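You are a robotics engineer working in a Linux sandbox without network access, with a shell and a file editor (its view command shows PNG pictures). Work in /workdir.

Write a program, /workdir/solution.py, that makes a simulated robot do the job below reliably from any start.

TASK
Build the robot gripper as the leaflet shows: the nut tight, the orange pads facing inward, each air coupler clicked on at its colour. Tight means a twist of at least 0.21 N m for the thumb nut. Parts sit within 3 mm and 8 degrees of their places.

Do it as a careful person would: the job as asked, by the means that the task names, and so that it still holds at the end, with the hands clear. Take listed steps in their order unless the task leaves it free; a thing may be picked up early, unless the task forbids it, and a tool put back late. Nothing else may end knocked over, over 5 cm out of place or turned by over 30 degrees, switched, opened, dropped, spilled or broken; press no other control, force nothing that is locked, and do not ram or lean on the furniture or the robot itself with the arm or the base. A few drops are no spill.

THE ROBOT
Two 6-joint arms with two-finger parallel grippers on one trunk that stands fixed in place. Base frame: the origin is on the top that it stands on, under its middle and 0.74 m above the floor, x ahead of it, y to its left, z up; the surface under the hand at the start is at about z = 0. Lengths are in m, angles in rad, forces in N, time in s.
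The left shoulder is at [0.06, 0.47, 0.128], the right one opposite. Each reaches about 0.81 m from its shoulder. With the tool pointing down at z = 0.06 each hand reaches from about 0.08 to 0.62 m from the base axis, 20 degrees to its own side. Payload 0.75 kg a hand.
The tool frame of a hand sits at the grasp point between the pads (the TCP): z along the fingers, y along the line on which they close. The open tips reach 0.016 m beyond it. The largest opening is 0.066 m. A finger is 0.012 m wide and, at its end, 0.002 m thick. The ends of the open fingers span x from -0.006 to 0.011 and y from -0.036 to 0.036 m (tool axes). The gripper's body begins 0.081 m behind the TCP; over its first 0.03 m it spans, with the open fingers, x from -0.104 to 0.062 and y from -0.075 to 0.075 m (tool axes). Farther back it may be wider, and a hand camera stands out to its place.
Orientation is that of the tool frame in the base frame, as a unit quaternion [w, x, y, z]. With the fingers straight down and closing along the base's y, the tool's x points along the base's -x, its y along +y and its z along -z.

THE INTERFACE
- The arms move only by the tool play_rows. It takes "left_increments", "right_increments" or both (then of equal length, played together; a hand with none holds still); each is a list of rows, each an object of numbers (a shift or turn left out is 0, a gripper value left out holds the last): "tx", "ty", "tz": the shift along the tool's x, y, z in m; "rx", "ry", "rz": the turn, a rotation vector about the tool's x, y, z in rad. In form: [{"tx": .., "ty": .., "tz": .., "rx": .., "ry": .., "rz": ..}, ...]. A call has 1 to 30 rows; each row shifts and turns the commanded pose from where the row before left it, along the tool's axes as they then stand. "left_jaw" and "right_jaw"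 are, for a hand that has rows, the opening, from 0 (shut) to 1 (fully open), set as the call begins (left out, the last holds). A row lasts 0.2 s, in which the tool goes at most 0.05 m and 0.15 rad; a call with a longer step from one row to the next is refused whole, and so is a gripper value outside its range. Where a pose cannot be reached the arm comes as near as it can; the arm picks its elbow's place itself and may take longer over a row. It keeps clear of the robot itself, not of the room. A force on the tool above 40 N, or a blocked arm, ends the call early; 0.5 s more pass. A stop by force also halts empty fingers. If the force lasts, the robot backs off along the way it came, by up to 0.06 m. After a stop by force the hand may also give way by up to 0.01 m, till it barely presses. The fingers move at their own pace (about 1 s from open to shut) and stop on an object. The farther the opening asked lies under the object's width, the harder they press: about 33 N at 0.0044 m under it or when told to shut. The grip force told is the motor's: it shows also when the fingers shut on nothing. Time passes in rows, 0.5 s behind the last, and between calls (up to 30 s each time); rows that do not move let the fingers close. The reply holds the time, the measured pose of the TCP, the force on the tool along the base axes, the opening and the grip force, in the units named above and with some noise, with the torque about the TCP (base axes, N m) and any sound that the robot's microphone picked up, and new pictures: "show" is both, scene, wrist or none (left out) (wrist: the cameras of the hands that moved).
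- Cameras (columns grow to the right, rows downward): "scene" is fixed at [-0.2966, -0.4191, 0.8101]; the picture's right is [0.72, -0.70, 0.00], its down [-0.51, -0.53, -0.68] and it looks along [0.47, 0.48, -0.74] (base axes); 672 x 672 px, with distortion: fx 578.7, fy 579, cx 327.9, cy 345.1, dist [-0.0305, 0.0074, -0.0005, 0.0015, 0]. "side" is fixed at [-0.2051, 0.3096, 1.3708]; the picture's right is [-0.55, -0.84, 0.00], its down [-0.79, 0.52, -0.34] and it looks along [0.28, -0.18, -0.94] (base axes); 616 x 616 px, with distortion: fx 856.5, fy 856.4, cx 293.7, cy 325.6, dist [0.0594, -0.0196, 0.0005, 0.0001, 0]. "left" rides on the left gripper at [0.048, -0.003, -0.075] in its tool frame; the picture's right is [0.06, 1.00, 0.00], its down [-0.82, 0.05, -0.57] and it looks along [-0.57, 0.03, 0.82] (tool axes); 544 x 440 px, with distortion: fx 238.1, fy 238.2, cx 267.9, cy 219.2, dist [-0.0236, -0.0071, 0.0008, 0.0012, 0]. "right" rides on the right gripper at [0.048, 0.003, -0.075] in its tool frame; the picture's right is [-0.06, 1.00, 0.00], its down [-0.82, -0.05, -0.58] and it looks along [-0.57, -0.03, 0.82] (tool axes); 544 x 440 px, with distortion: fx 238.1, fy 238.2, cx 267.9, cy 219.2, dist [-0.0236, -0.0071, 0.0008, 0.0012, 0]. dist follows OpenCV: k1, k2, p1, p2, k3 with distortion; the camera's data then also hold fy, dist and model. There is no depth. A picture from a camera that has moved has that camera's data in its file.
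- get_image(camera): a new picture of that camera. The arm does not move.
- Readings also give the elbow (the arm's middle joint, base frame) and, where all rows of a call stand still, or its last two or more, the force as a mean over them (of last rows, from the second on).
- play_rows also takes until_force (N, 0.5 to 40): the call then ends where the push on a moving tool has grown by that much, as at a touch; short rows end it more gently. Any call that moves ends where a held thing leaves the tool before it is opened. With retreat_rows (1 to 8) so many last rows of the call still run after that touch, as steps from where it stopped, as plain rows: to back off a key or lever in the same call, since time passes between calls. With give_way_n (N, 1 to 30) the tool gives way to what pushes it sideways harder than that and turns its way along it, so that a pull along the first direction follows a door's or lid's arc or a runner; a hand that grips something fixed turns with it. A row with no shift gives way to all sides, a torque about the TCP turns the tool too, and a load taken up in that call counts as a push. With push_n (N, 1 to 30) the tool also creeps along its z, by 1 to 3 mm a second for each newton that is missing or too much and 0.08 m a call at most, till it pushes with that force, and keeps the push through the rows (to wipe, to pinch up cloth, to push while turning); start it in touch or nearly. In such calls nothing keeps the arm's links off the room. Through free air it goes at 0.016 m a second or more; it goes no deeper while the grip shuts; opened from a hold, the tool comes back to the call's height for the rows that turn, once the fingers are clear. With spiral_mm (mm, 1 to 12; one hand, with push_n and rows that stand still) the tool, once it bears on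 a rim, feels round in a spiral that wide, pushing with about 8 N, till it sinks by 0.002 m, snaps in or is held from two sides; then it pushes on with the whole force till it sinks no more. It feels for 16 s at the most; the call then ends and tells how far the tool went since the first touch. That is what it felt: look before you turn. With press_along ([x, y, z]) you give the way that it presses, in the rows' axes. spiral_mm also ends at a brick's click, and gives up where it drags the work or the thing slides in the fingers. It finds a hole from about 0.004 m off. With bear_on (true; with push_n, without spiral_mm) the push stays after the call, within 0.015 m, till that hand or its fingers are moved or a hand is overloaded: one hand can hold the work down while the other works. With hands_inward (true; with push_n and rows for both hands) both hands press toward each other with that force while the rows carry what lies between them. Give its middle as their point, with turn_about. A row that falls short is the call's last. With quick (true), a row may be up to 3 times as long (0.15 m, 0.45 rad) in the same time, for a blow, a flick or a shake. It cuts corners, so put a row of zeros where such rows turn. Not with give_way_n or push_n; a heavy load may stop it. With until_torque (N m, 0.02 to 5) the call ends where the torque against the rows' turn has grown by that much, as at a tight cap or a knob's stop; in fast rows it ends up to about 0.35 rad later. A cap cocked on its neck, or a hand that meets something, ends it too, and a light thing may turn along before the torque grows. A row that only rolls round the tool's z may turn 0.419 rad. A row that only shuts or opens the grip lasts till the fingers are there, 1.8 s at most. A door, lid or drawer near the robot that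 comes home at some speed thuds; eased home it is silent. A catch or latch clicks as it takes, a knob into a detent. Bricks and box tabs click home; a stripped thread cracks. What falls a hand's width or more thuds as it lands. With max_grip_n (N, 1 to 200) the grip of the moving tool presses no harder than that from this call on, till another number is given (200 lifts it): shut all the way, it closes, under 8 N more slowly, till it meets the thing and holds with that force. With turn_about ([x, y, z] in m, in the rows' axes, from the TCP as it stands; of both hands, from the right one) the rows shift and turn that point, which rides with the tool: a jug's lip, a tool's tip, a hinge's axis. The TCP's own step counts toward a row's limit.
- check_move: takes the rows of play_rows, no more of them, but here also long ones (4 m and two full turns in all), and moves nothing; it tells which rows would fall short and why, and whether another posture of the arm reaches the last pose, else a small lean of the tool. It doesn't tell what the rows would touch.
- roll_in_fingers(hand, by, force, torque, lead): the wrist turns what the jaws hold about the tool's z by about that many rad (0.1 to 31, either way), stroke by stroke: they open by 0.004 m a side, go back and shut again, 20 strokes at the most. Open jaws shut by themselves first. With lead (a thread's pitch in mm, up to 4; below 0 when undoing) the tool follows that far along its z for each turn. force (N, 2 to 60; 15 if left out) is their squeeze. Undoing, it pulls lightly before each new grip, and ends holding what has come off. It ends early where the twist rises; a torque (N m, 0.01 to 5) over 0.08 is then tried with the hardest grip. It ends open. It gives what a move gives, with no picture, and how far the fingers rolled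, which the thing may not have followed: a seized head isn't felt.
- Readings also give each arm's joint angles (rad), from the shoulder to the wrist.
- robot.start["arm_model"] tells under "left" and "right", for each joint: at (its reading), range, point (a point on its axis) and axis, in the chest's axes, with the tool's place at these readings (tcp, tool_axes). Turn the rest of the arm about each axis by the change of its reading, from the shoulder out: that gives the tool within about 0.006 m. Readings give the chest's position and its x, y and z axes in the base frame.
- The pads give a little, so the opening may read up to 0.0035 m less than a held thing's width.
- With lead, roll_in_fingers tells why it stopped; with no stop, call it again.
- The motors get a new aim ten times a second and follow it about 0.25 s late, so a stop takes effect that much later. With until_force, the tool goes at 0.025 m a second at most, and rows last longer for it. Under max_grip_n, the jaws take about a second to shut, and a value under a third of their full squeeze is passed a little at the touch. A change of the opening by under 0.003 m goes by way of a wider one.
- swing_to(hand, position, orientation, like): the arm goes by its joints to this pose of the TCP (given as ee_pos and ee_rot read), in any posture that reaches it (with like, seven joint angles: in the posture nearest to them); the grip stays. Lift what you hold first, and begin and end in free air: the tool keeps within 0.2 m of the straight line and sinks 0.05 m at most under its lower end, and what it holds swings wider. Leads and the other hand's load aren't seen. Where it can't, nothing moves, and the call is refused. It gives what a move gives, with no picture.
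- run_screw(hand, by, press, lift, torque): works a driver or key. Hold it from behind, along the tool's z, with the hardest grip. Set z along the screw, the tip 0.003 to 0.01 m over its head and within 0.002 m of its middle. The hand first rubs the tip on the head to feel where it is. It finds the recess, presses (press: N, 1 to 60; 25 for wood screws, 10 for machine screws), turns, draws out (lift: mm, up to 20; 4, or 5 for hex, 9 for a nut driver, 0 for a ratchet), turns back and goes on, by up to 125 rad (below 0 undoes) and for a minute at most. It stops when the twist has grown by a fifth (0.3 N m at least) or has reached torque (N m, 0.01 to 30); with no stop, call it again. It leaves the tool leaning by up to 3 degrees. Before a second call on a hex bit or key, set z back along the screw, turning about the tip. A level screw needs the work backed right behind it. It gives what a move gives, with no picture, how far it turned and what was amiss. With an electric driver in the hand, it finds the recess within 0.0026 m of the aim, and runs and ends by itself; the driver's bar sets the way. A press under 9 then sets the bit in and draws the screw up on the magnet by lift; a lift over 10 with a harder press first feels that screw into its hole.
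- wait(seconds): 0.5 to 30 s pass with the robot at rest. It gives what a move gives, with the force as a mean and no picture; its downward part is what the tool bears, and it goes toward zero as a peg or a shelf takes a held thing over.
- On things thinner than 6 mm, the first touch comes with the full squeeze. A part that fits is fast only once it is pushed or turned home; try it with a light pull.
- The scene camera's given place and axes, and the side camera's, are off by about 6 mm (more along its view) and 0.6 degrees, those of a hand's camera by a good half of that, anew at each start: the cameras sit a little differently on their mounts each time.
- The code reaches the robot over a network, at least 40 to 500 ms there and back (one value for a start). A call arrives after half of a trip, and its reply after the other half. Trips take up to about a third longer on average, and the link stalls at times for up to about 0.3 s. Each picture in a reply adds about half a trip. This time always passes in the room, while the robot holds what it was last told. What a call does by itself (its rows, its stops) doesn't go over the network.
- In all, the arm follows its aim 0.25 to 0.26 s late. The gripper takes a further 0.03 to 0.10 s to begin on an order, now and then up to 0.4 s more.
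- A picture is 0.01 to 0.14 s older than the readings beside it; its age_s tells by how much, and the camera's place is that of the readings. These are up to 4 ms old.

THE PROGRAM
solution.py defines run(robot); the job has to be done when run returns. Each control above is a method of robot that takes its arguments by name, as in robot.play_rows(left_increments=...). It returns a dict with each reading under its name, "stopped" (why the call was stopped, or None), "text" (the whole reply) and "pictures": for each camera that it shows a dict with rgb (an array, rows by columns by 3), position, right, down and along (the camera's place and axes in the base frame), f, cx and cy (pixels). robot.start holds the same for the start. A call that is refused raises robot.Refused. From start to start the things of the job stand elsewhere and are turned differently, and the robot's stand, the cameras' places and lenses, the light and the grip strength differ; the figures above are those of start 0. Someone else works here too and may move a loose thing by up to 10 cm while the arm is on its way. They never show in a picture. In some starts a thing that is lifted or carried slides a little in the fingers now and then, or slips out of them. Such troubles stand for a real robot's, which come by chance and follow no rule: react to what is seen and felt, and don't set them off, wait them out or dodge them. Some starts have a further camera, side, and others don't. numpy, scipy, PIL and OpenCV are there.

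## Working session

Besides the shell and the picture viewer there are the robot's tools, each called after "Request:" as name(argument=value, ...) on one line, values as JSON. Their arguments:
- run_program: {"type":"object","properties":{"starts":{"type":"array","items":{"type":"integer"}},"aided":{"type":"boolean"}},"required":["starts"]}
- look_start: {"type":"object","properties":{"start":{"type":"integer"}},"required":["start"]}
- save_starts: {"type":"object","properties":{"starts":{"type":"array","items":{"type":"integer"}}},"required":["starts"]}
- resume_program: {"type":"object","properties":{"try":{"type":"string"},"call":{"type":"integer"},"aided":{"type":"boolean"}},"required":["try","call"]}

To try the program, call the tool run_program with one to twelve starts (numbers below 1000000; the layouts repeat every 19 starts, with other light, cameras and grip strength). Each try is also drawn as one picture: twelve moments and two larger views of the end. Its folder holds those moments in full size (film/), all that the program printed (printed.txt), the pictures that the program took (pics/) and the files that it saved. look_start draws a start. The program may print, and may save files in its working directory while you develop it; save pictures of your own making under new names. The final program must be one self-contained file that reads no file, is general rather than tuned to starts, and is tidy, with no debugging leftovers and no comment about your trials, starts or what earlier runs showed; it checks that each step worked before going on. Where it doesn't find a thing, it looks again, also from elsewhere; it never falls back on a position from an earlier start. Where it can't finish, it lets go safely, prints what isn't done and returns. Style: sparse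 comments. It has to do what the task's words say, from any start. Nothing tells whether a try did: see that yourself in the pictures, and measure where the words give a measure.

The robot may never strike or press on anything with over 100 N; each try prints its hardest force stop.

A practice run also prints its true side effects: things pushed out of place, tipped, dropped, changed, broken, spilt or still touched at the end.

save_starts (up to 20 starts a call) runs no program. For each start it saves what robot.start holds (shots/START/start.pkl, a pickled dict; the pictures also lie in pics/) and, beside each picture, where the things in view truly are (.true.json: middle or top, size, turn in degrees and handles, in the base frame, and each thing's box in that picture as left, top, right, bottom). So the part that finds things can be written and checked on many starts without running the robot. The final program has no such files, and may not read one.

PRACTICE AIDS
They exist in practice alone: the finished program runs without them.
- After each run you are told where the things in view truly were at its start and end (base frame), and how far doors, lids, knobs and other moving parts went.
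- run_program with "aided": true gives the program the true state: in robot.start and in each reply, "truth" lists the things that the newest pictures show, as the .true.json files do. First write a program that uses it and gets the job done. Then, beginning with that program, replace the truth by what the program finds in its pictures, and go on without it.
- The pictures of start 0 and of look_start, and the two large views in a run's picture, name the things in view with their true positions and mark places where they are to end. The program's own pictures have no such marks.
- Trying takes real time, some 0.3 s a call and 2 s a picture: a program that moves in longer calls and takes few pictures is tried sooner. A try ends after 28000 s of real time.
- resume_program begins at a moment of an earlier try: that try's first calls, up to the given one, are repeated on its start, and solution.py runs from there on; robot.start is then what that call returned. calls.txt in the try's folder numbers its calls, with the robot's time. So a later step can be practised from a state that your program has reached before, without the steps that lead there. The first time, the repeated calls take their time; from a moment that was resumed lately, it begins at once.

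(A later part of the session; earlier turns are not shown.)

```bash
cd /workdir && cat lib_job.py
```

```text
from lib_plan import *
PAD = np.array([2., 0, TIP - 4])
# Where each hand looks from: x, y on its own side, and its forward lean in degrees.
LOOKOUTS = ((120, 310, 0), (110, 130, 0), (240, 130, 0), (370, 130, 0), (370, 130, 25), (370, 340, 25), (370, 340, 0),
            (240, 340, 0))


class Load:
    """A part in the fingers. Its hold is its pose in the tool frame."""

    def __init__(self, grasp, T):
        self.grasp, self.arm, self.kind, self.width = grasp, grasp.arm, grasp.kind, grasp.arm.opening
        off = untwist(pose(-PAD) @ inv(self.arm.tool) @ T @ inv(grasp.hold) @ pose(PAD))
        self.hold = self.anchor = about(PAD, off * [1, 0, 1, 0, 1, 0]) @ grasp.hold
        self.first = None

    def held(self):
        return self.arm.opening > self.width - 4

    def sight(self, view, start, sigmas, reaches):
        into = inv(self.arm.mount)
        x, _, share = fit(view, lambda v: into @ about(PAD, v) @ self.anchor, self.kind.shape, start, prior(*sigmas),
                          reaches)
        return share, about(PAD, x) @ self.anchor

    def watch(self, view):
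        """Follows the part if it has slid, and masks it out of the view."""
        def pixels(T):
            return view.project(carry(inv(self.arm.mount) @ T, self.kind.shape.corners[:, 0]))

        share, self.hold = self.sight(view, np.zeros(6), (1.2, .4, 1, .005, .012, .01), MEDIUM[1:])
        self.first = self.first or (share, self.hold)
        moved = norm(pixels(self.hold) - pixels(self.first[1]), axis=1).mean()
        note('  held', share, 'px', moved, true_hold(self), self.arm.opening)
        if moved > 1.5 or share < .7 * self.first[0]:
            slid = max((self.sight(view, [0, 0, dz, 0, ry, 0], (1.5, .4, 2.5, .005, .08, .01), MEDIUM)
                        for dz, ry in ((0, 0), (3, 0), (0, .12), (0, -.12))), key=lambda found: found[0])
            note('  slid?', slid[0], (untwist(pose(-PAD) @ slid[1] @ inv(self.anchor) @ pose(PAD)) * [1, 1, 1, 57.3, 57.3, 57.3]))
            if slid[0] > share + .05:
                self.first, self.anchor, self.hold = slid, slid[1], slid[1]
        show(view, inv(self.arm.mount) @ self.hold, self.kind.shape)
        view.cover(carry(inv(self.arm.mount) @ self.hold, self.kind.shape.skin))


class Job:
    def __init__(self, robot):
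        self.arms = [Arm(robot, side) for side in ('left', 'right')]
        self.scene = Scene(self.arms)
        self.active = self.load = None
        self.turned, self.tight = 0., False

    def check_grip(self):
        if self.load and not self.load.held():
            raise Trouble('it slipped out of the fingers')

    def travel(self, arm, goal):
        if self.active not in (None, arm):
            self.park(self.active)
        self.active = arm
        load = self.load and carry(self.load.hold, self.load.kind.shape.corners[::12, 0])
        for q in route(arm, self.scene, goal, load):
            if np.abs(q - arm.q).max() > 0.01 or not arm.synced:
                arm.swing(q)
                self.check_grip()

    def park(self, arm):
        self.travel(arm, parked_pose(arm))
        self.active = None

    def look(self):
        view = self.active.look()
        self.check_grip()
        if self.load:
            self.load.watch(view)
        return view

    def look_from(self, arm, T):
        """The view from a tool pose, or None if the hand can't get there."""
        T = drawn_in(arm, T, 0)
        try:
            if min(self.scene.gaps(T, FULL_OPENING)) > 15:
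                self.travel(arm, T)
                return arm.look()
        except Trouble as trouble:
            note('no view', T[:3, 3], trouble)
            pass
        return None

    def look_around(self, turn):
        """Each hand's pictures of its side of the table, with its camera turned outward by so many quarters."""
        pictures = []
        for arm in self.arms[::-1] if self.active is self.arms[1] else self.arms:
            arm.grip(FULL_OPENING)
            side = np.sign(arm.shoulder[1])
            for x, y, lean in LOOKOUTS:
                R = rot([0, -lean * DEG, 0]) @ rot(UP * side * turn * np.pi / 2) @ DOWN
                if self.look_from(arm, pose((x, y * side, 240), R)):
                    pictures.append((arm, arm.reply))
                    note('SURVEY', arm.side)
        return pictures

    def locate_body(self, views):
        T, share = max((find_body(view, self.scene.fitted, self.scene.fixtures()) for view in views),
                       key=lambda found: found[1], default=(None, 0))
        note('BODY', share, T is not None and np.r_[T[:3, 3], yaw_of(T) / DEG])
        if share < .45:
            raise Trouble('the body is not in sight')
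        self.scene.body = levelled(T, UP * TOP)

    def take_stock(self, views, kept=(), near=None):
        """Lists the loose parts from the views, or those near a point, along with the ones to be kept."""
        scene = self.scene
        for toppled in (False, True):
            found = [part for view in views for kind in dict.fromkeys(ORDER) if scene.missing(kind)
                     for part in spot(view, kind, lambda seed: (near is None or norm(seed - near) < 70)
                                      and in_sight(view, seed, scene.assembly() + scene.fixtures()), toppled) if part.score > 1.1]
            scene.loose = []
            for part in sorted(found, key=lambda part: -part.score) + list(kept):
                if (sum(other.kind is part.kind for other in scene.loose) < len(scene.missing(part.kind))
                        and all(norm(part.middle - other.middle) > 14 for other in scene.loose)):
                    scene.loose.append(part)
            if sum(part.score > 1.45 for part in scene.loose) == len(ORDER) - len(scene.fitted):
                break
        note('STOCK', len(views), toppled, stock(self, near))

    def survey(self, turn):
        views = [arm.view(reply) for arm, reply in self.look_around(turn)]
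        self.locate_body(views)
        self.take_stock(views)

    def body_views(self, arm):
        """Tool poses, far apart by the joints, from which the camera sees the body."""
        centre, options = self.scene.body[:3, 3] + UP * TOP, []
        out = centre - arm.shoulder
        facing = rot(UP * np.arctan2(out[1], out[0]))
        for lean, side, roll in product((-10, 5, 20, 35), (-15, 0, 15), (-130, -65, 0, 65, 130)):
            R = facing @ rot([side * DEG, -lean * DEG, 0]) @ rot(UP * roll * DEG) @ DOWN
            T = pose(centre - R @ [10, 0, 95], R)
            q = arm.solve(T) if arm.stretch(T) < 0.97 else None
            if q is not None and arm.room(q) > 0.2 and min(self.scene.gaps(T, FULL_OPENING)) > 35:
                options.append((np.r_[q[:3] * 2, R[:, 2] * 3, q[5] * .5], T))
        if not options:
            return []
        middle = np.mean([key for key, _ in options], 0)
        chosen = [min(options, key=lambda o: norm(o[0] - middle))]
        while len(chosen) < min(6, len(options)):
            chosen.append(max(options, key=lambda o: min(norm(o[0] - key) for key, _ in chosen)))
        return [raised(chosen[0][1], 30)] + [T for _, T in sorted(chosen[1:], key=lambda o: o[0][-1])]

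    def calibrate(self):
        scene, known = self.scene, Calibration(self.arms, self.scene.body)
        for arm in self.arms[::-1]:
            for i, T in enumerate(self.body_views(arm)):
                view = self.look_from(arm, T)
                if view:
                    known.of_fingers += sight_fingers(arm, view) if i < 3 else []
                    known.of_body += (sight_body(arm, view, scene.body)
                                      or sight_body(arm, view, find_body(view, [], scene.fixtures())[0]))
                    scene.body = known.solve() if known.of_body else scene.body
        note('CAL', repr(known.z.round(4).tolist()))
        note('calibrated', len(known.of_body), known.error, scene.body[:2, 3])
        if len(known.of_body) < 6 or known.error > 1.5:
            raise Trouble('the sightings of the body do not agree')

    def prepare(self):
        """Learns the table's layout and the arms' errors."""
        for arm in self.arms:
            self.park(arm)
        for turn in (0, -1, 0, 1):
            try:
                pictures = self.look_around(turn)
                views = [arm.view(reply) for arm, reply in pictures]
                self.scene.table = self.scene.table or Table(views)
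                self.locate_body(views)
                self.calibrate()
            except Trouble as trouble:
                note('TROUBLE preparing', trouble)
                continue
            views = [arm.view(reply) for arm, reply in pictures]
            self.scene.table = Table(views)
            return self.take_stock(views)
        raise Trouble('the body could not be made out')

    def choose(self, kind):
        parts = [part for part in self.scene.loose if part.kind is kind]
        if not parts:
            raise Trouble('it is not in sight')
        for planner, among in ((plan_fit, [part for part in parts if part.upright]), (plan_shift, parts)):
            plan = min((planner(self.arms, self.scene, part) for part in among), key=lambda plan: plan.cost, default=Plan())
            if plan.grasp:
                return plan
        raise Trouble('no hand can get at it')

    def pick(self, plan):
        scene, grasp, old = self.scene, plan.grasp, plan.part
        arm, kind = grasp.arm, grasp.kind
        arm.grip(grasp.opening)
        self.travel(arm, raised(plan.start, grasp.hover(plan.start)) @ inv(grasp.hold))
        self.take_stock([arm.look()], [part for part in scene.loose if part is not old], old.middle)
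        for part in scene.loose:
            T = min(spins(kind, part.T), key=lambda T: norm(T[:3, :3] - plan.start[:3, :3]))
            if part.kind is kind and norm(part.middle - old.middle) < 15 and norm(T[:3, :3] - plan.start[:3, :3]) < .5:
                break
        else:
            raise Trouble('it is no longer there')
        if grasp.pick_strain(scene, part, T) == np.inf:
            return False
        arm.line(raised(T, part.middle[2] * 2 + 12.5 - carry(T, kind.waist)[2]) @ inv(grasp.hold), 8, show='wrist')
        still = kind.round and abs(T[2, 2]) > .95
        S, share = refit(arm.look(), T, kind.shape, carry(T, kind.waist), (4, 4, .7, .003, .003, .003 if still else .1),
                         MEDIUM, scene.solids(part))
        note('  seen', part.score, part.middle - old.middle, share, untwist(inv(T) @ S))
        if share < 0.35:
            raise Trouble('it is no longer there')
        goal = S @ inv(grasp.hold)
        arm.line(goal, 8)
        arm.line_up(PAD, carry(goal, PAD), 0, 0.8)
        arm.relax()
        arm.grip(0, show='wrist')
        note('  grip', arm.opening, untwist(inv(goal) @ arm.tool)[:3])
        if not grasp.width - 4.5 < arm.opening < grasp.width + 2:
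            raise Trouble('the grasp missed')
        scene.loose.remove(part)
        self.load = Load(grasp, S)
        self.look()
        arm.line(raised(arm.tool, 20), 8, show='wrist')
        self.look()
        return True

    def set_down(self, T):
        load, arm = self.load, self.active
        self.travel(arm, raised(T, 40) @ inv(load.hold))
        self.look()
        tool = T @ inv(load.hold)
        arm.line(raised(tool, 6), 8)
        arm.line_up(PAD, carry(tool, PAD), 4, 1.5)
        arm.dip(PAD, 8)
        self.check_grip()
        arm.relax()
        self.load = None
        arm.grip(load.grasp.opening)
        arm.line(raised(tool, load.grasp.hover(T)), 8, show='wrist')
        self.take_stock([arm.look()], self.scene.loose, carry(T, load.kind.middle))

    def track_body(self, view, seat, reaches=MEDIUM):
        """Keeps the body's pose true to the view, above all at a seat. Returns how far that seat has moved."""
        scene, pivot = self.scene, np.r_[seat[:2, 3], TOP]
        before = carry(scene.body, pivot)
        for search in (False, True):
            if search:
                self.locate_body([view])
            T, share = refit(view, scene.body, BODY, carry(scene.body, pivot), (3, 3, 1, .003, .003, .03), reaches,
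                             scene.assembly()[1:])
            note('  body', share, carry(T, pivot) - before)
            if share > 0.5:
                scene.body = levelled(T, pivot)
                return norm(carry(scene.body, pivot) - before)
        raise Trouble('the body is not in sight')

    def over(self, seat, height):
        """The tool pose that has the load in line with the seat, its foot at that height."""
        return self.scene.body @ raised(seat, height - seat[2, 3]) @ inv(self.load.hold)

    def foot(self):
        return (self.active.tool @ self.load.hold)[2, 3]

    def enter(self, seat):
        """Brings the load over its seat and sets it a little way in."""
        arm, gate = self.active, self.load.kind.gate
        for _ in range(3):
            self.travel(arm, self.over(seat, self.scene.top() + 14))
            if self.track_body(self.look(), seat, COARSE[1:]) < 6:
                break
        if self.load.grasp.seat_strain(self.scene, seat) == np.inf:
            raise Trouble('this hand cannot reach the seat')
        for attempt in range(3):
            for height in [gate + 15] * int(self.foot() > gate + 25) + [gate + 6]:
                arm.line(self.over(seat, height), 5, show='wrist')
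                self.track_body(self.look(), seat)
            point = self.load.hold[:3, 3]
            arm.line_up(point, carry(self.over(seat, gate), point), 4, 0.35)
            note(' hover', error(self, seat))
            arm.dip(point, self.foot() - gate + 7)
            note(' dip', self.foot() - gate, error(self, seat))
            self.check_grip()
            if self.foot() > gate - 2.5 and attempt:
                arm.feel()
                note(' spiral', self.foot() - gate, error(self, seat))
            if self.foot() < gate - 2.5:
                return
            arm.line(self.over(seat, gate + 10), 4, show='wrist')
            self.track_body(self.look(), seat, COARSE[1:])
        raise Trouble('it does not go in')

    def push(self, seat):
        """Takes the load the rest of the way down. Returns whether it clicked."""
        arm, kind = self.active, self.load.kind
        floor, clicked, stalls = seat[2, 3] + kind.short, bool(arm.reply.get('heard')), 0
        while self.foot() > floor + (1.5 if stalls == 0 else 4) and stalls < 3:
            if stalls:
                arm.feel()
                clicked |= bool(arm.reply.get('heard'))
                note(' spiral', error(self, seat))
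            before = self.foot()
            arm.line(self.over(seat, max(before - 9, floor - 4)), 2.5, touching=True)
            clicked |= bool(arm.reply.get('heard'))
            note(' push', error(self, seat), arm.reply.get('heard'))
            self.check_grip()
            stalls += before - self.foot() < 1.5
        for depth in (7, 11, 15) if kind in COUPLERS else (7,) if kind is PISTON else ():
            if not clicked:
                arm.line(self.over(seat, floor - depth), 2, touching=True)
                clicked = bool(arm.reply.get('heard'))
                note(' more', error(self, seat), arm.reply.get('heard'))
        return clicked

    def clear_out(self, part):
        arm = self.active
        top = max(TOP, part.T[2, 3] + part.kind.short + part.kind.shape.height)
        arm.line(raised(arm.tool, top + 12 - carry(arm.tool, UP * TIP)[2]), 5)
        arm.grip(45, show='wrist')

    def inspect(self, part):
        """How far a fitted part stands above its seat; None if it doesn't show there."""
        scene, view = self.scene, self.look()
        self.track_body(view, part.T)
        T = scene.body @ part.T
        others = [(S, shape) for S, shape in scene.assembly() if norm(S - T) > 1]
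        S, share = max((refit(view, raised(T, h), part.kind.shape, T[:3, 3], (.6, .6, 4, .02, .02, .01), MEDIUM, others)
                        for h in (0, 7)), key=lambda found: found[1])
        note(' DONE', share, untwist(inv(T) @ S)[:3], truth_of(self.active.reply, part))
        return S[2, 3] - T[2, 3] if share > .3 else None

    def press(self, part, proud):
        """Presses a part home with the fingertips. Returns how far it stays above its seat, and whether it clicked."""
        arm, kind = self.active, part.kind
        top = carry(self.scene.body @ part.T, np.r_[kind.waist[:2], kind.shape.height])
        tip = np.array([2., 0, TIP])
        arm.grip(max(0, kind.widths[0] - 7.5))
        arm.line_up(tip, top, proud + 5, .5)
        arm.dip(tip, proud + 5 + (14 if kind in COUPLERS else 8))
        clicked = bool(arm.reply.get('heard'))
        proud = carry(arm.tool, tip)[2] - top[2]
        note(' press', carry(arm.tool, tip) - top, arm.reply.get('heard'))
        self.clear_out(part)
        return proud, clicked

    def insert(self, seat):
        arm, load = self.active, self.load
        kind, part = load.kind, Part(load.kind, seat)
        self.enter(seat)
        clicked = self.push(seat)
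        felt = self.foot() - seat[2, 3] - kind.short
        arm.relax()
        self.load = None
        arm.grip(load.width + (3.5 if kind is PISTON else 6))
        self.scene.fitted.append(part)
        self.clear_out(part)
        seen = self.inspect(part)
        if kind is NUT or seen is not None and seen < 3 and felt < 2 and (clicked or kind not in COUPLERS):
            return
        note('DOUBT', felt, seen, clicked)
        proud, click = self.press(part, max(seen or 0, felt, 0))
        if proud > 2 or kind in COUPLERS and not (clicked or click) or self.inspect(part) is None:
            note('UNSURE', kind.name)

    def snug(self, idle):
        """Turns the nut on in small steps. Returns the greatest twist that it took."""
        arm, twists, start = self.active, [0.], self.active.tool[:2, 3]
        while len(twists) < 14 and arm.room(arm.q) > .06 and norm(arm.tool[:2, 3] - start) < 1.5:
            arm.roll(.035, .02)
            twists.append(arm.roll_torque() - idle)
            if np.mean(twists[-2:]) > .28:
                break
        note(' snug', np.array(twists), idle, arm.reply.get('heard'))
        return max(np.convolve(twists, [.5, .5]))

    def tighten(self, nut):
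        scene, pad, idle, twists = self.scene, UP * (TIP - 4.5), [.04], []
        options = [(Grasp(arm, NUT, 0, 0).seat_strain(scene, seat) - (arm is self.active) * .5, arm, seat)
                   for arm in self.arms for seat in spins(NUT, nut.T)[::3]]
        _, arm, seat = min(options, key=lambda option: option[0])
        arm.grip(38)
        self.travel(arm, scene.body @ raised(seat, NUT.short + 40) @ pose(NUT.waist, DOWN) @ pose(-pad))
        self.track_body(self.look(), seat, COARSE[1:])
        arm.line(scene.body @ raised(seat, NUT.short) @ pose(NUT.waist, DOWN) @ pose(-pad), 6)
        for _ in range(13):
            arm.roll(-2.85 - arm.rolled(), .41, show='wrist')
            self.track_body(self.look(), seat)
            height = max(0, NUT.short - self.turned * PITCH / (2 * np.pi))
            arm.line_up(pad, carry(scene.body @ raised(seat, height), NUT.waist), 0, .55)
            arm.relax()
            arm.grip(0)
            if not NUT.widths[0] - 4.5 < arm.opening < NUT.widths[0] + 2:
                raise Trouble('the nut is not between the fingers')
            arm.dip(pad, 2)
            start = arm.rolled()
            arm.roll(5.5, .2, until_torque=.14)
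            self.turned += arm.rolled() - start
            note(' stroke', self.turned, arm.roll_torque(), arm.reply['stopped'] and arm.reply['stopped'][:50], arm.opening)
            if not arm.reply['stopped']:
                idle.append(arm.roll_torque())
            elif self.turned > 25:
                twists.append(self.snug(np.median(idle)))
                self.tight = max(twists) > (.27, .23, .21)[min(len(twists), 3) - 1]
            arm.relax()
            arm.grip(38)
            if self.tight:
                break
        self.clear_out(nut)
        self.inspect(nut)
        if not self.tight:
            raise Trouble('the nut does not come tight')

    def recover(self):
        """Gets the hand up and free; what it still holds goes back on the table."""
        arm, load = self.active, self.load
        if arm is None:
            return
        if load:
            arm.grip(0)
        if not load or not load.held():
            self.load = None
            arm.grip(min(FULL_OPENING, arm.opening + 8))
        low = self.foot() if self.load else carry(arm.tool, UP * TIP)[2]
        if low < 70:
            arm.line(raised(arm.tool, min(45, 85 - low)), 6)
        if self.load:
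            self.check_grip()
            strain, T = load.grasp.place(self.scene, np.eye(3))
            if T is None:
                raise Trouble('there is no place to put it')
            self.set_down(T)

    def persist(self, step):
        """Tries a step until it reports being done, with a new look round after each trouble."""
        turns, fresh = [0, 0, -1, 1, 0, 2], True
        for _ in range(14):
            try:
                if not fresh:
                    self.recover()
                    self.survey(turns.pop(0))
                    fresh = True
                if step():
                    return
            except Trouble as trouble:
                note('TROUBLE', trouble, self.active and self.active.reply['stopped'])
                if not turns:
                    raise
                fresh = False
        raise Trouble('it keeps going wrong')

    def fit_one(self, kind):
        plan = self.choose(kind)
        note('PART', kind.name, plan.grasp.arm.side, plan.cost, plan.grasp.lean / DEG, plan.seat is None and plan.place[:3, 2:].T, plan.grasp.arm.reply['time_s'])
        if self.pick(plan):
            if plan.seat is None:
                self.set_down(plan.place)
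            else:
                self.insert(plan.seat)
                return True
        return False

    def work(self):
        self.prepare()
        for kind in ORDER:
            self.persist(lambda: self.fit_one(kind))
            if kind is NUT:
                self.persist(lambda: self.tighten(self.scene.fitted[-1]) or True)

    def finish(self):
        for _ in range(2):
            try:
                self.recover()
                break
            except Trouble:
                pass
        if self.active:
            self.park(self.active)
```

```bash
cd /workdir && cat lib_see.py lib_plan.py
```

```text
from lib_parts import *
GRAIN = 1.25
# Mean and spread of ln(R/G), ln(B/G) and ln(G) for each colour, measured against the table top.
LOOKS = {WOOD: [(0, 0, -.15), (.035, .08, .35)],
         STEEL: [(-.17, .30, -.05), (.055, .09, .45)],
         BRASS: [(.04, -.50, -.25), (.06, .13, .35)],
         BRONZE: [(.17, -.31, -.25), (.055, .10, .4)],
         BLUE: [(-.56, .82, -.5), (.18, .2, .5)],
         RED: [(.72, .20, -.8), (.2, .14, .4)],
         ORANGE: [(.50, -.42, -.5), (.12, .22, .4)],
         YELLOW: [(.02, -1.0, .05), (.08, .27, .25)],
         BLACK: [(-.13, .28, -1.5), (.14, .24, .42)]}


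def colours(view):
    """For each colour, how surely each pixel has it."""
    if not hasattr(view, 'colours'):
        r, g, b = np.log(view.img + 4).transpose(2, 0, 1)
        look = np.dstack([r - g, b - g, g])
        plain = look[::3, ::3][view.covered[::3, ::3] == 0]
        wood = np.array([.18, -.31, 5.])
        for spread in ((.13, .15, .9), (.07, .1, .6), (.04, .07, .4)):
            near = plain[(np.abs(plain - wood) < spread).all(1)]
            wood = np.median(near, 0) if len(near) > 100 else wood
        odds = np.array([np.exp(-.5 * (((look - wood - mean) / spread) ** 2).sum(2)) for mean, spread in LOOKS.values()])
        odds *= (view.covered == 0) / (odds.sum(0) + 0.003)
        view.colours = np.r_[odds, [odds[BLACK] + odds[STEEL]]].astype(np.float32)
    return view.colours


def on_plane(T, rays, z):
    """Where rays of a camera at T meet the level z."""
    d = rays @ T[:3, :3].T
    return T[:3, 3] + d * ((z - T[2, 3]) / np.minimum(d[..., 2], -1e-3))[..., None]


def blobs(view, tints, z, least, most):
    """The places, on the level z, of the patches of these colours that have such an area."""
    mask = (sum(colours(view)[c] for c in tints) > .5).astype(np.uint8)
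    _, _, stats, middles = cv2.connectedComponentsWithStats(mask)
    rays, pixels = view.rays(np.nan_to_num(middles)), stats[:, cv2.CC_STAT_AREA]
    P = on_plane(view.T, rays, z)
    areas = pixels * (carry(inv(view.T), P)[:, 2] / view.K[0, 0]) ** 2 / norm(rays, axis=1)
    steep = (view.T[2, 3] - z) / norm(P - view.T[:3, 3], axis=1) > 0.55
    return P[steep & (pixels > 7) & (areas > least) & (areas < most)]


def in_sight(view, point, solids):
    P = np.linspace(point, view.T[:3, 3], 100)
    return all(solid.depth(carry(inv(T), P)).max() < -2 for T, solid in solids)


class Window:
    """A view's colours round a point, as seen by a camera aimed at it."""

    def __init__(self, view, centre, radius):
        c = carry(inv(view.T), centre)
        self.range, self.half = norm(c), int(radius / GRAIN)
        across = np.cross([0, 1, 0], c)
        R = np.stack([a / norm(a) for a in (across, np.cross(c, across), c)], 1)
        self.T = view.T @ pose(R=R)
        x, y = np.meshgrid(*[np.arange(-self.half, self.half + 1) * GRAIN] * 2)
        P = np.dstack([x, y, x * 0 + self.range]) @ R.T
        self.open, uv = view.shows(P).astype(np.float32), view.project(P)
        self.colours = [view.sample(uv, layer) * self.open for layer in colours(view)]

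    def match(self, T, shape, slack):
        """Shifts a shape over the table to where its colours agree best. Returns the agreement and the pose."""
        P = carry(inv(self.T) @ T, shape.skin)
        order, level = np.argsort(-P[:, 2]), shape.outward @ T[2, :3] > .8
        tints = np.select([(shape.tints <= BRONZE) & ~level, (shape.tints == BLACK) & level], [MIRROR, SHEEN], shape.tints)
        uv = (P[order, :2] / P[order, 2:] * self.range / GRAIN + self.half + .5).astype(int)
        low, high, n = uv.min(0) - 4, uv.max(0) + 5, int(slack / GRAIN)
        if low.min() < n or high.max() > 2 * self.half - n:
            return 0., T
        drawn = np.zeros((high - low)[::-1], np.uint8)
        drawn[uv[:, 1] - low[1], uv[:, 0] - low[0]] = tints[order]
        rim = cv2.dilate(drawn, np.ones((7, 7))) * (cv2.dilate(drawn, np.ones((3, 3))) == 0) > 0
        area = np.s_[low[1] - n:high[1] + n, low[0] - n:high[0] + n]

        def overlap(layer, mask):
            return cv2.matchTemplate(layer[area], mask.astype(np.float32), cv2.TM_CCORR)

        plain = (drawn > 0) & (drawn != MIRROR)
        met = sum(overlap(self.colours[c], (drawn == c) - 1. * rim) for c in np.unique(drawn[plain]))
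        score = met / np.maximum(overlap(self.open, plain), 0.7 * plain.sum() + 1)
        v, u = np.unravel_index(score.argmax(), score.shape)
        middle = carry(T, shape.skin.mean(0))
        ray = carry(inv(self.T), middle)
        ray = ray / ray[2] + np.array([u - n, v - n, 0]) * GRAIN / self.range
        return float(score[v, u]), pose(on_plane(self.T, ray, middle[2]) - middle) @ T


def refit(view, T, shape, pivot, sigmas, reaches, blockers=()):
    """Fits a pose near T, along the base's axes and about a pivot. Returns it with the share of edges met."""
    into = inv(view.T)
    others = [(into @ S, other, 0.7) for S, other in blockers if norm(S[:2, 3] - T[:2, 3]) < 130]
    x, _, share = fit(view, lambda v: into @ about(pivot, v) @ T, shape, np.zeros(6), prior(*sigmas), reaches, others)
    show(view, into @ about(pivot, x) @ T, shape, others)
    return about(pivot, x) @ T, share


def guesses(view, kind, seed, rests, slack=9.):
    """How a part whose colour shows at the seed may lie there."""
    window, eye = Window(view, seed, kind.span + slack + 12), view.T[:3, 3]
    for rest in rests:
        still = kind.round and abs(rest[2, 2]) > .99
        tries = []
        for yaw in np.arange(0, 360, 360 if still else 20) * DEG:
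            T = flat(yaw=yaw) @ rest
            mark = carry(T, kind.mark)
            at = eye + (seed - eye) * (eye[2] - mark[2]) / (eye[2] - seed[2])
            tries.append(window.match(pose(at - mark) @ T, kind.shape, slack))
        scores = np.array([score for score, _ in tries])
        peaks = (scores >= np.roll(scores, 1)) & (scores >= np.roll(scores, -1)) & (scores > max(.3, scores.max() - .2))
        for i in [i for i in np.argsort(-scores) if peaks[i]][:3]:
            T = tries[i][1]
            T, share = refit(view, T, kind.shape, carry(T, kind.middle), (2, 2, .3, .002, .002, .002 if still else .2),
                             (5, 4, 2.5, 2))
            yield Part(kind, T, share + window.match(T, kind.shape, GRAIN)[0] - (0 if T[2, 2] > .95 else .1))


def spot(view, kind, wanted, toppled):
    """The best guess for each patch of the part's colour at a wanted place."""
    seeds = []
    for tints in [kind.tints] + [[SHEEN, ORANGE]] * (toppled and ORANGE in kind.tints):
        for seed in blobs(view, tints, kind.mark[2], 0.2 * kind.area, 2.5 * kind.area):
            if wanted(seed) and all(norm(seed - other) > 4 for other in seeds):
                seeds.append(seed)
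                found = list(guesses(view, kind, seed, [np.eye(4)] + (kind.falls if toppled else [])))
                if found:
                    yield max(found, key=lambda part: part.score)


class Assembly:
    """The outside of the body with what is fitted to it."""

    def __init__(self, fitted):
        pieces = [(np.eye(4), BODY)] + [(part.T, part.kind.shape) for part in fitted]
        self.skin = np.concatenate([carry(T, shape.skin) for T, shape in pieces])
        self.outward = np.concatenate([shape.outward @ T[:3, :3].T for T, shape in pieces])
        self.tints = np.concatenate([shape.tints for _, shape in pieces])


def find_body(view, fitted, fixtures):
    """Finds the body by its coloured ports, wherever it shows. Returns its pose with the share of edges met."""
    whole, best = Assembly(fitted), (None, 0.)
    for kind in COUPLERS:
        port = pose(-kind.seats[0][:3, 3])
        for seed in blobs(view, kind.tints, TOP, 120, 900):
            if not in_sight(view, seed, fixtures):
                continue
            window = Window(view, seed, 150)
            score, T = max((window.match(flat(*seed[:2], yaw, TOP) @ port, whole, 12) for yaw in np.arange(45) * 8 * DEG),
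                           key=lambda found: found[0])
            if score > .3:
                T, share = refit(view, T, BODY, carry(T, UP * TOP), (15, 15, 15, .06, .06, .1), COARSE[1:],
                                 [(T @ part.T, part.kind.shape) for part in fitted])
                best = max(best, (T, share * min(1, 2 * view.shows(carry(inv(view.T) @ T, BODY.corners[:, 0])).mean())),
                           key=lambda found: found[1])
    return best


def levelled(T, pivot):
    """The body's pose flat on the table, with the pivot where T has it."""
    S = flat(yaw=yaw_of(T))
    S[:2, 3] = (carry(T, pivot) - carry(S, pivot))[:2]
    return S


class Table:
    """Where the views show bare table top, and what stands on it besides the parts."""
    CELL = 5.

    def __init__(self, views):
        x, y = np.meshgrid(np.arange(-150, 850, self.CELL), np.arange(-700, 700, self.CELL))
        self.cells = np.dstack([x, y, 0 * x])
        wood, seen, strange = np.zeros((3,) + x.shape, np.float32)
        for view in views:
            P = carry(inv(view.T), self.cells)
            uv, shown = view.project(P), view.shows(P) & (norm(P, axis=2) < 2.2 * view.T[2, 3])
            wood = np.maximum(wood, view.sample(uv, colours(view)[WOOD]) * shown)
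            strange += (1 - view.sample(uv, colours(view)[:SHEEN].sum(0))) * shown
            seen += shown
        self.bare, self.taken = wood > .5, (wood <= .5) & (seen > 0)
        self.clutter = [self.leaflet()] + self.boxes(self.taken & (strange > .4 * seen))
        self.room = cv2.distanceTransform(self.bare.astype(np.uint8), cv2.DIST_L2, 3) * self.CELL

    def leaflet(self):
        """The leaning board, found by its foot."""
        n, half, best = 56, 212, (-np.inf, None)
        grid = np.dstack(np.meshgrid(*[np.arange(-n, n + 1) * self.CELL] * 2))
        signs = self.taken.astype(np.float32) - self.bare
        for yaw in np.arange(-45, 46, 1.5) * DEG:
            x, y = (grid @ rot(UP * yaw)[:2, :2]).transpose(2, 0, 1)
            foot = (x > 0) & (x < 40) & (np.abs(y) < half)
            round_it = (x > -25) & (x < 40) & (np.abs(y) < half + 45) & ~foot
            score = cv2.filter2D(signs, -1, foot - 1. * round_it, borderType=cv2.BORDER_CONSTANT)
            at = np.unravel_index(score.argmax(), score.shape)
            best = max(best, (score[at], flat(*self.cells[at][:2], yaw)), key=lambda found: found[0])
        return best[1] @ pose((-5, 0, 0), rot([0, .537, 0])), Box((0, 200), (-half, half), (0, 310), STEEL)

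    def boxes(self, mask):
        mask = cv2.morphologyEx(mask.astype(np.uint8), cv2.MORPH_OPEN, np.ones((5, 5)))
        out = []
        for contour in cv2.findContours(mask, cv2.RETR_EXTERNAL, cv2.CHAIN_APPROX_NONE)[0]:
            P = self.cells[contour[:, 0, 1], contour[:, 0, 0]]
            low, high = P.min(0) - 8, P.max(0) + 8
            if (high - low).max() > 70:
                out.append((np.eye(4), Box((low[0], high[0]), (low[1], high[1]), (0, 135), STEEL)))
        return out

    def room_at(self, p):
        column, row = ((p[:2] - self.cells[0, 0, :2]) / self.CELL + .5).astype(int)
        return self.room[row, column] if 0 <= row < len(self.room) and 0 <= column < len(self.room[0]) else 0
from lib_cal import *
from itertools import product


class Scene:
    """Where things stand. Fitted parts are given in the body's frame, loose ones in the base's."""

    def __init__(self, arms):
        self.body, self.table, self.fitted, self.loose = None, None, [], []
        self.trunk = [(np.eye(4), Cylinder(52, (0, 100), STEEL)),
                      (pose(R=rot([0, -.25, 0])), Cylinder(35, (0, 800), STEEL))]
        for arm in arms:
            self.trunk += [(flat(*arm.shoulder[:2]), Cylinder(r, (0, h), STEEL)) for r, h in ((55, 170), (90, 25))]

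    def fixtures(self):
        return self.trunk + (self.table.clutter if self.table else [])

    def assembly(self):
        if self.body is None:
            return []
        return [(self.body, BODY)] + [(self.body @ part.T, part.kind.shape) for part in self.fitted]

    def solids(self, but=None):
        return self.assembly() + [(part.T, part.kind.shape) for part in self.loose if part is not but]

    def top(self):
        return max([STUD] + [part.T[2, 3] + part.kind.shape.height for part in self.fitted])

    def missing(self, kind):
        """The kind's empty seats, in the body's frame."""
        return [S for S in kind.seats if all(p.kind is not kind or norm(p.T[:2, 3] - S[:2, 3]) > 10 for p in self.fitted)]

    def gaps(self, T, opening, but=None, load=None):
        """The clearance of the fingers with their load, and that of the rest of the hand."""
        fingers, housing = hand_points(opening)
        if load is not None:
            fingers = np.r_[fingers, load]
        P = carry(T, np.r_[fingers, housing])
        gap = P[:, 2].copy()
        near = [(S, shape) for S, shape in self.solids(but) if norm(S[:2, 3] - T[:2, 3]) < shape.radius + 150]
        for S, solid in near + self.fixtures():
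            gap = np.minimum(gap, -solid.depth(carry(inv(S), P)))
        return gap[:len(fingers)].min(), gap[len(fingers):].min()

    def free_spots(self):
        """Places on the bare table, the handiest first."""
        spots = []
        for p in np.mgrid[130:440:25, -300:301:25].reshape(2, -1).T:
            room = min([self.table.room_at(p)] + [norm(T[:2, 3] - p) - shape.radius for T, shape in self.solids()])
            if room > 34:
                spots.append((max(0, 65 - room) / 10 + norm(p - self.body[:2, 3]) / 100 + abs(p[0] - 270) / 100, p))
        return [p for _, p in sorted(spots, key=lambda spot: spot[0])]


def spins(kind, T):
    """The poses that come to the same as T."""
    return [T @ flat(yaw=a) for a in np.arange(18) * np.pi / 9] if kind.round and abs(T[2, 2]) > .95 else [T]


class Grasp:
    """A hand on a part: turned by quarters about the part's z, and leaning about the line on which it closes."""

    def __init__(self, arm, kind, quarter, lean):
        self.arm, self.kind, self.lean = arm, kind, lean
        R = rot(UP * quarter * np.pi / 2) @ DOWN @ rot([0, lean, 0])
        self.hold = pose((2, 0, TIP - 4.5 + 4 * abs(np.sin(lean)))) @ inv(pose(kind.waist, R))
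        self.width = kind.widths[quarter % len(kind.widths)]
        self.opening = min(FULL_OPENING, self.width + 14)

    def strain(self, scene, T, opening, rise, but):
        """How awkward it is to come down to where the part stands at T; infinite if it can't be done."""
        arm, tool = self.arm, T @ inv(self.hold)
        stretch = max(arm.stretch(tool), arm.stretch(raised(tool, rise)))
        q = arm.solve(tool) if stretch < 0.99 else None
        if q is None or arm.room(q) < 0.1:
            return np.inf
        tips, housing = scene.gaps(tool, opening, but)
        housing = min(housing, scene.gaps(raised(tool, rise), opening, but)[1])
        if tips < -1 or housing < 4:
            return np.inf
        return (max(0, stretch - .93) * 25 + max(0, .35 - arm.room(q)) * 6
                + max(0, 3 - tips) * .8 + max(0, 8 - tips) * .1 + max(0, 25 - housing) * .1)

    def hover(self, T):
        return max(80 - carry(T, self.kind.waist)[2], 40)

    def pick_strain(self, scene, part, T):
        return self.strain(scene, T, self.opening + 4, self.hover(T), part)

    def seat_strain(self, scene, seat, but=None):
        rise = scene.top() + 14 - seat[2, 3] - self.kind.short
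        return self.strain(scene, raised(scene.body @ seat, self.kind.short), self.width + 4, rise, but)

    def place(self, scene, R, but=None):
        """Where to put the part down, turned by R and by any yaw. Returns the strain and the pose."""
        best, rest = (np.inf, None), self.kind.lying(R)
        if carry(rest @ inv(self.hold), hand_points(self.opening)[1])[:, 2].min() < 4:
            return best
        for count, p in enumerate(scene.free_spots()[:40]):
            for yaw in np.arange(12) * np.pi / 6:
                T = flat(*p, yaw) @ rest
                best = min(best, (self.strain(scene, T, self.opening, 40, but) + count * .1, T), key=lambda o: o[0])
            if best[0] < 1 + count * .3:
                break
        return best


class Plan:
    """Takes a part, seen as standing at start, to a seat in the body's frame or else to a place on the table."""

    def __init__(self, cost=np.inf, grasp=None, part=None, start=None, seat=None, place=None):
        self.cost, self.grasp, self.part, self.start, self.seat, self.place = cost, grasp, part, start, seat, place


def plan_fit(arms, scene, part):
    """The least awkward way to take an upright part straight to its seat."""
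    kind, best = part.kind, Plan()
    for lean in np.array([0, 12, -12, 24, -24]) * DEG:
        for arm, quarter in product(arms, range(1 if kind.round else 4)):
            grasp, handicap = Grasp(arm, kind, quarter, lean), abs(lean) * 8 + quarter % 2 * .5
            if handicap > best.cost:
                continue
            cost, start = min(((grasp.pick_strain(scene, part, T), T) for T in spins(kind, part.T)), key=lambda o: o[0])
            for seat in [T for S in scene.missing(kind) for T in spins(kind, S)]:
                outward = seat[:2, 3] / max(norm(seat[:2, 3]), 1)
                total = handicap + cost + .5 * (norm(outward) + (seat @ inv(grasp.hold))[:2, 0] @ outward) ** 2
                if total < best.cost:
                    total += grasp.seat_strain(scene, seat, part)
                    best = Plan(total, grasp, part, start, seat) if total < best.cost else best
    return best


def plan_shift(arms, scene, part):
    """A way to bring a part to a handier place on the table, as nearly upright as one move can set it."""
    kind, picks, best = part.kind, [], Plan()
    for start, quarter in product(spins(kind, part.T), range(4)):
        side = rot(UP * quarter * np.pi / 2)
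        up = start[2, :3] @ side
        if abs(up[1]) > .5 or kind.round and abs(up[2]) > .95 and quarter:
            continue
        tilt = np.arctan2(-up[0], up[2])
        for arm, slant in product(arms, np.array([0, 12, -12, 24, -24, 36, -36, 44, -44, 52, -52, 60, -60]) * DEG):
            left = tilt - np.clip(tilt, slant - 50 * DEG, slant + 50 * DEG)
            grasp = Grasp(arm, kind, quarter, slant - tilt)
            if abs(slant) < .5 or abs(left) < abs(tilt) - 1:
                cost = grasp.pick_strain(scene, part, start) + abs(slant) + 8 * max(0, abs(left) - .1)
                picks += [(cost, grasp, start, side, tilt, slant)] * int(cost < np.inf)
    for cost, grasp, start, side, tilt, slant in sorted(picks, key=lambda pick: pick[0])[:8]:
        for limit in np.array([54, 46, 38, 0]) * DEG:
            left = tilt - np.clip(tilt, slant - limit, slant + limit)
            total = cost + 8 * max(0, abs(left) - .1)
            if total < best.cost:
                strain, place = grasp.place(scene, rot([0, left, 0]) @ side.T, part)
                best = Plan(total + strain, grasp, part, start, place=place) if total + strain < best.cost else best
    return best


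def drawn_in(arm, T, height):
    """The pose over T at that height, nearer to the shoulder where the arm is too short."""
    T = raised(T, max(0, height - T[2, 3]))
    inward = (arm.shoulder - T[:3, 3]) * [1, 1, 0]
    while arm.stretch(T) > 0.985:
        T = pose(inward / norm(inward) * 5) @ T
    return T


def route(arm, scene, goal, load=None):
    """Joint waypoints to the tool pose goal that keep the hand and its load clear."""
    def clearance(q):
        return min(scene.gaps(arm.fk(q + arm.offsets), arm.opening, load=load))

    def slack(stops):
        worst = np.inf
        for a, b in zip([arm.q] + stops, stops):
            for u in np.linspace(0, 1, 3 + int(np.abs(b - a).max() / .08))[1:-1]:
                q = a + u * (b - a)
                p = arm.fk(q + arm.offsets)[:3, 3]
                wanted = min([22] + [gap - 2 + .15 * norm(p - at) for gap, at in ends])
                worst = min(worst, clearance(q) - wanted)
        return worst

    end, here = arm.solve(goal), arm.tool
    if end is None:
        raise Trouble('out of reach')
    ends = [(clearance(arm.q), here[:3, 3]), (clearance(end), goal[:3, 3])]
    options = [[end]]
    for height in (120, 150, 185, 230):
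        up, over = arm.solve(drawn_in(arm, here, height), arm.q), arm.solve(drawn_in(arm, goal, height), end)
        if up is not None and over is not None:
            options += [[up, end], [over, end], [up, over, end]]
            ready = arm.solve(ready_pose(arm))
            for rolls in ([up[5]], [over[5]], [up[5], over[5]]) if height > 150 else []:
                options.append([up] + [np.r_[ready[:5], roll] for roll in rolls] + [over, end])
    best = (-np.inf, None)
    for stops in sorted(options, key=len):
        room = slack(stops)
        if room >= 0:
            return stops
        best = max(best, (room, stops), key=lambda option: option[0])
    note('route slack', best[0])
    if best[0] < -14:
        raise Trouble('no clear way')
    return best[1]


def ready_pose(arm):
    return pose((230, np.sign(arm.shoulder[1]) * 290, 230), DOWN)


def parked_pose(arm):
    return pose((270, np.sign(arm.shoulder[1]) * 500, 270), DOWN)
```

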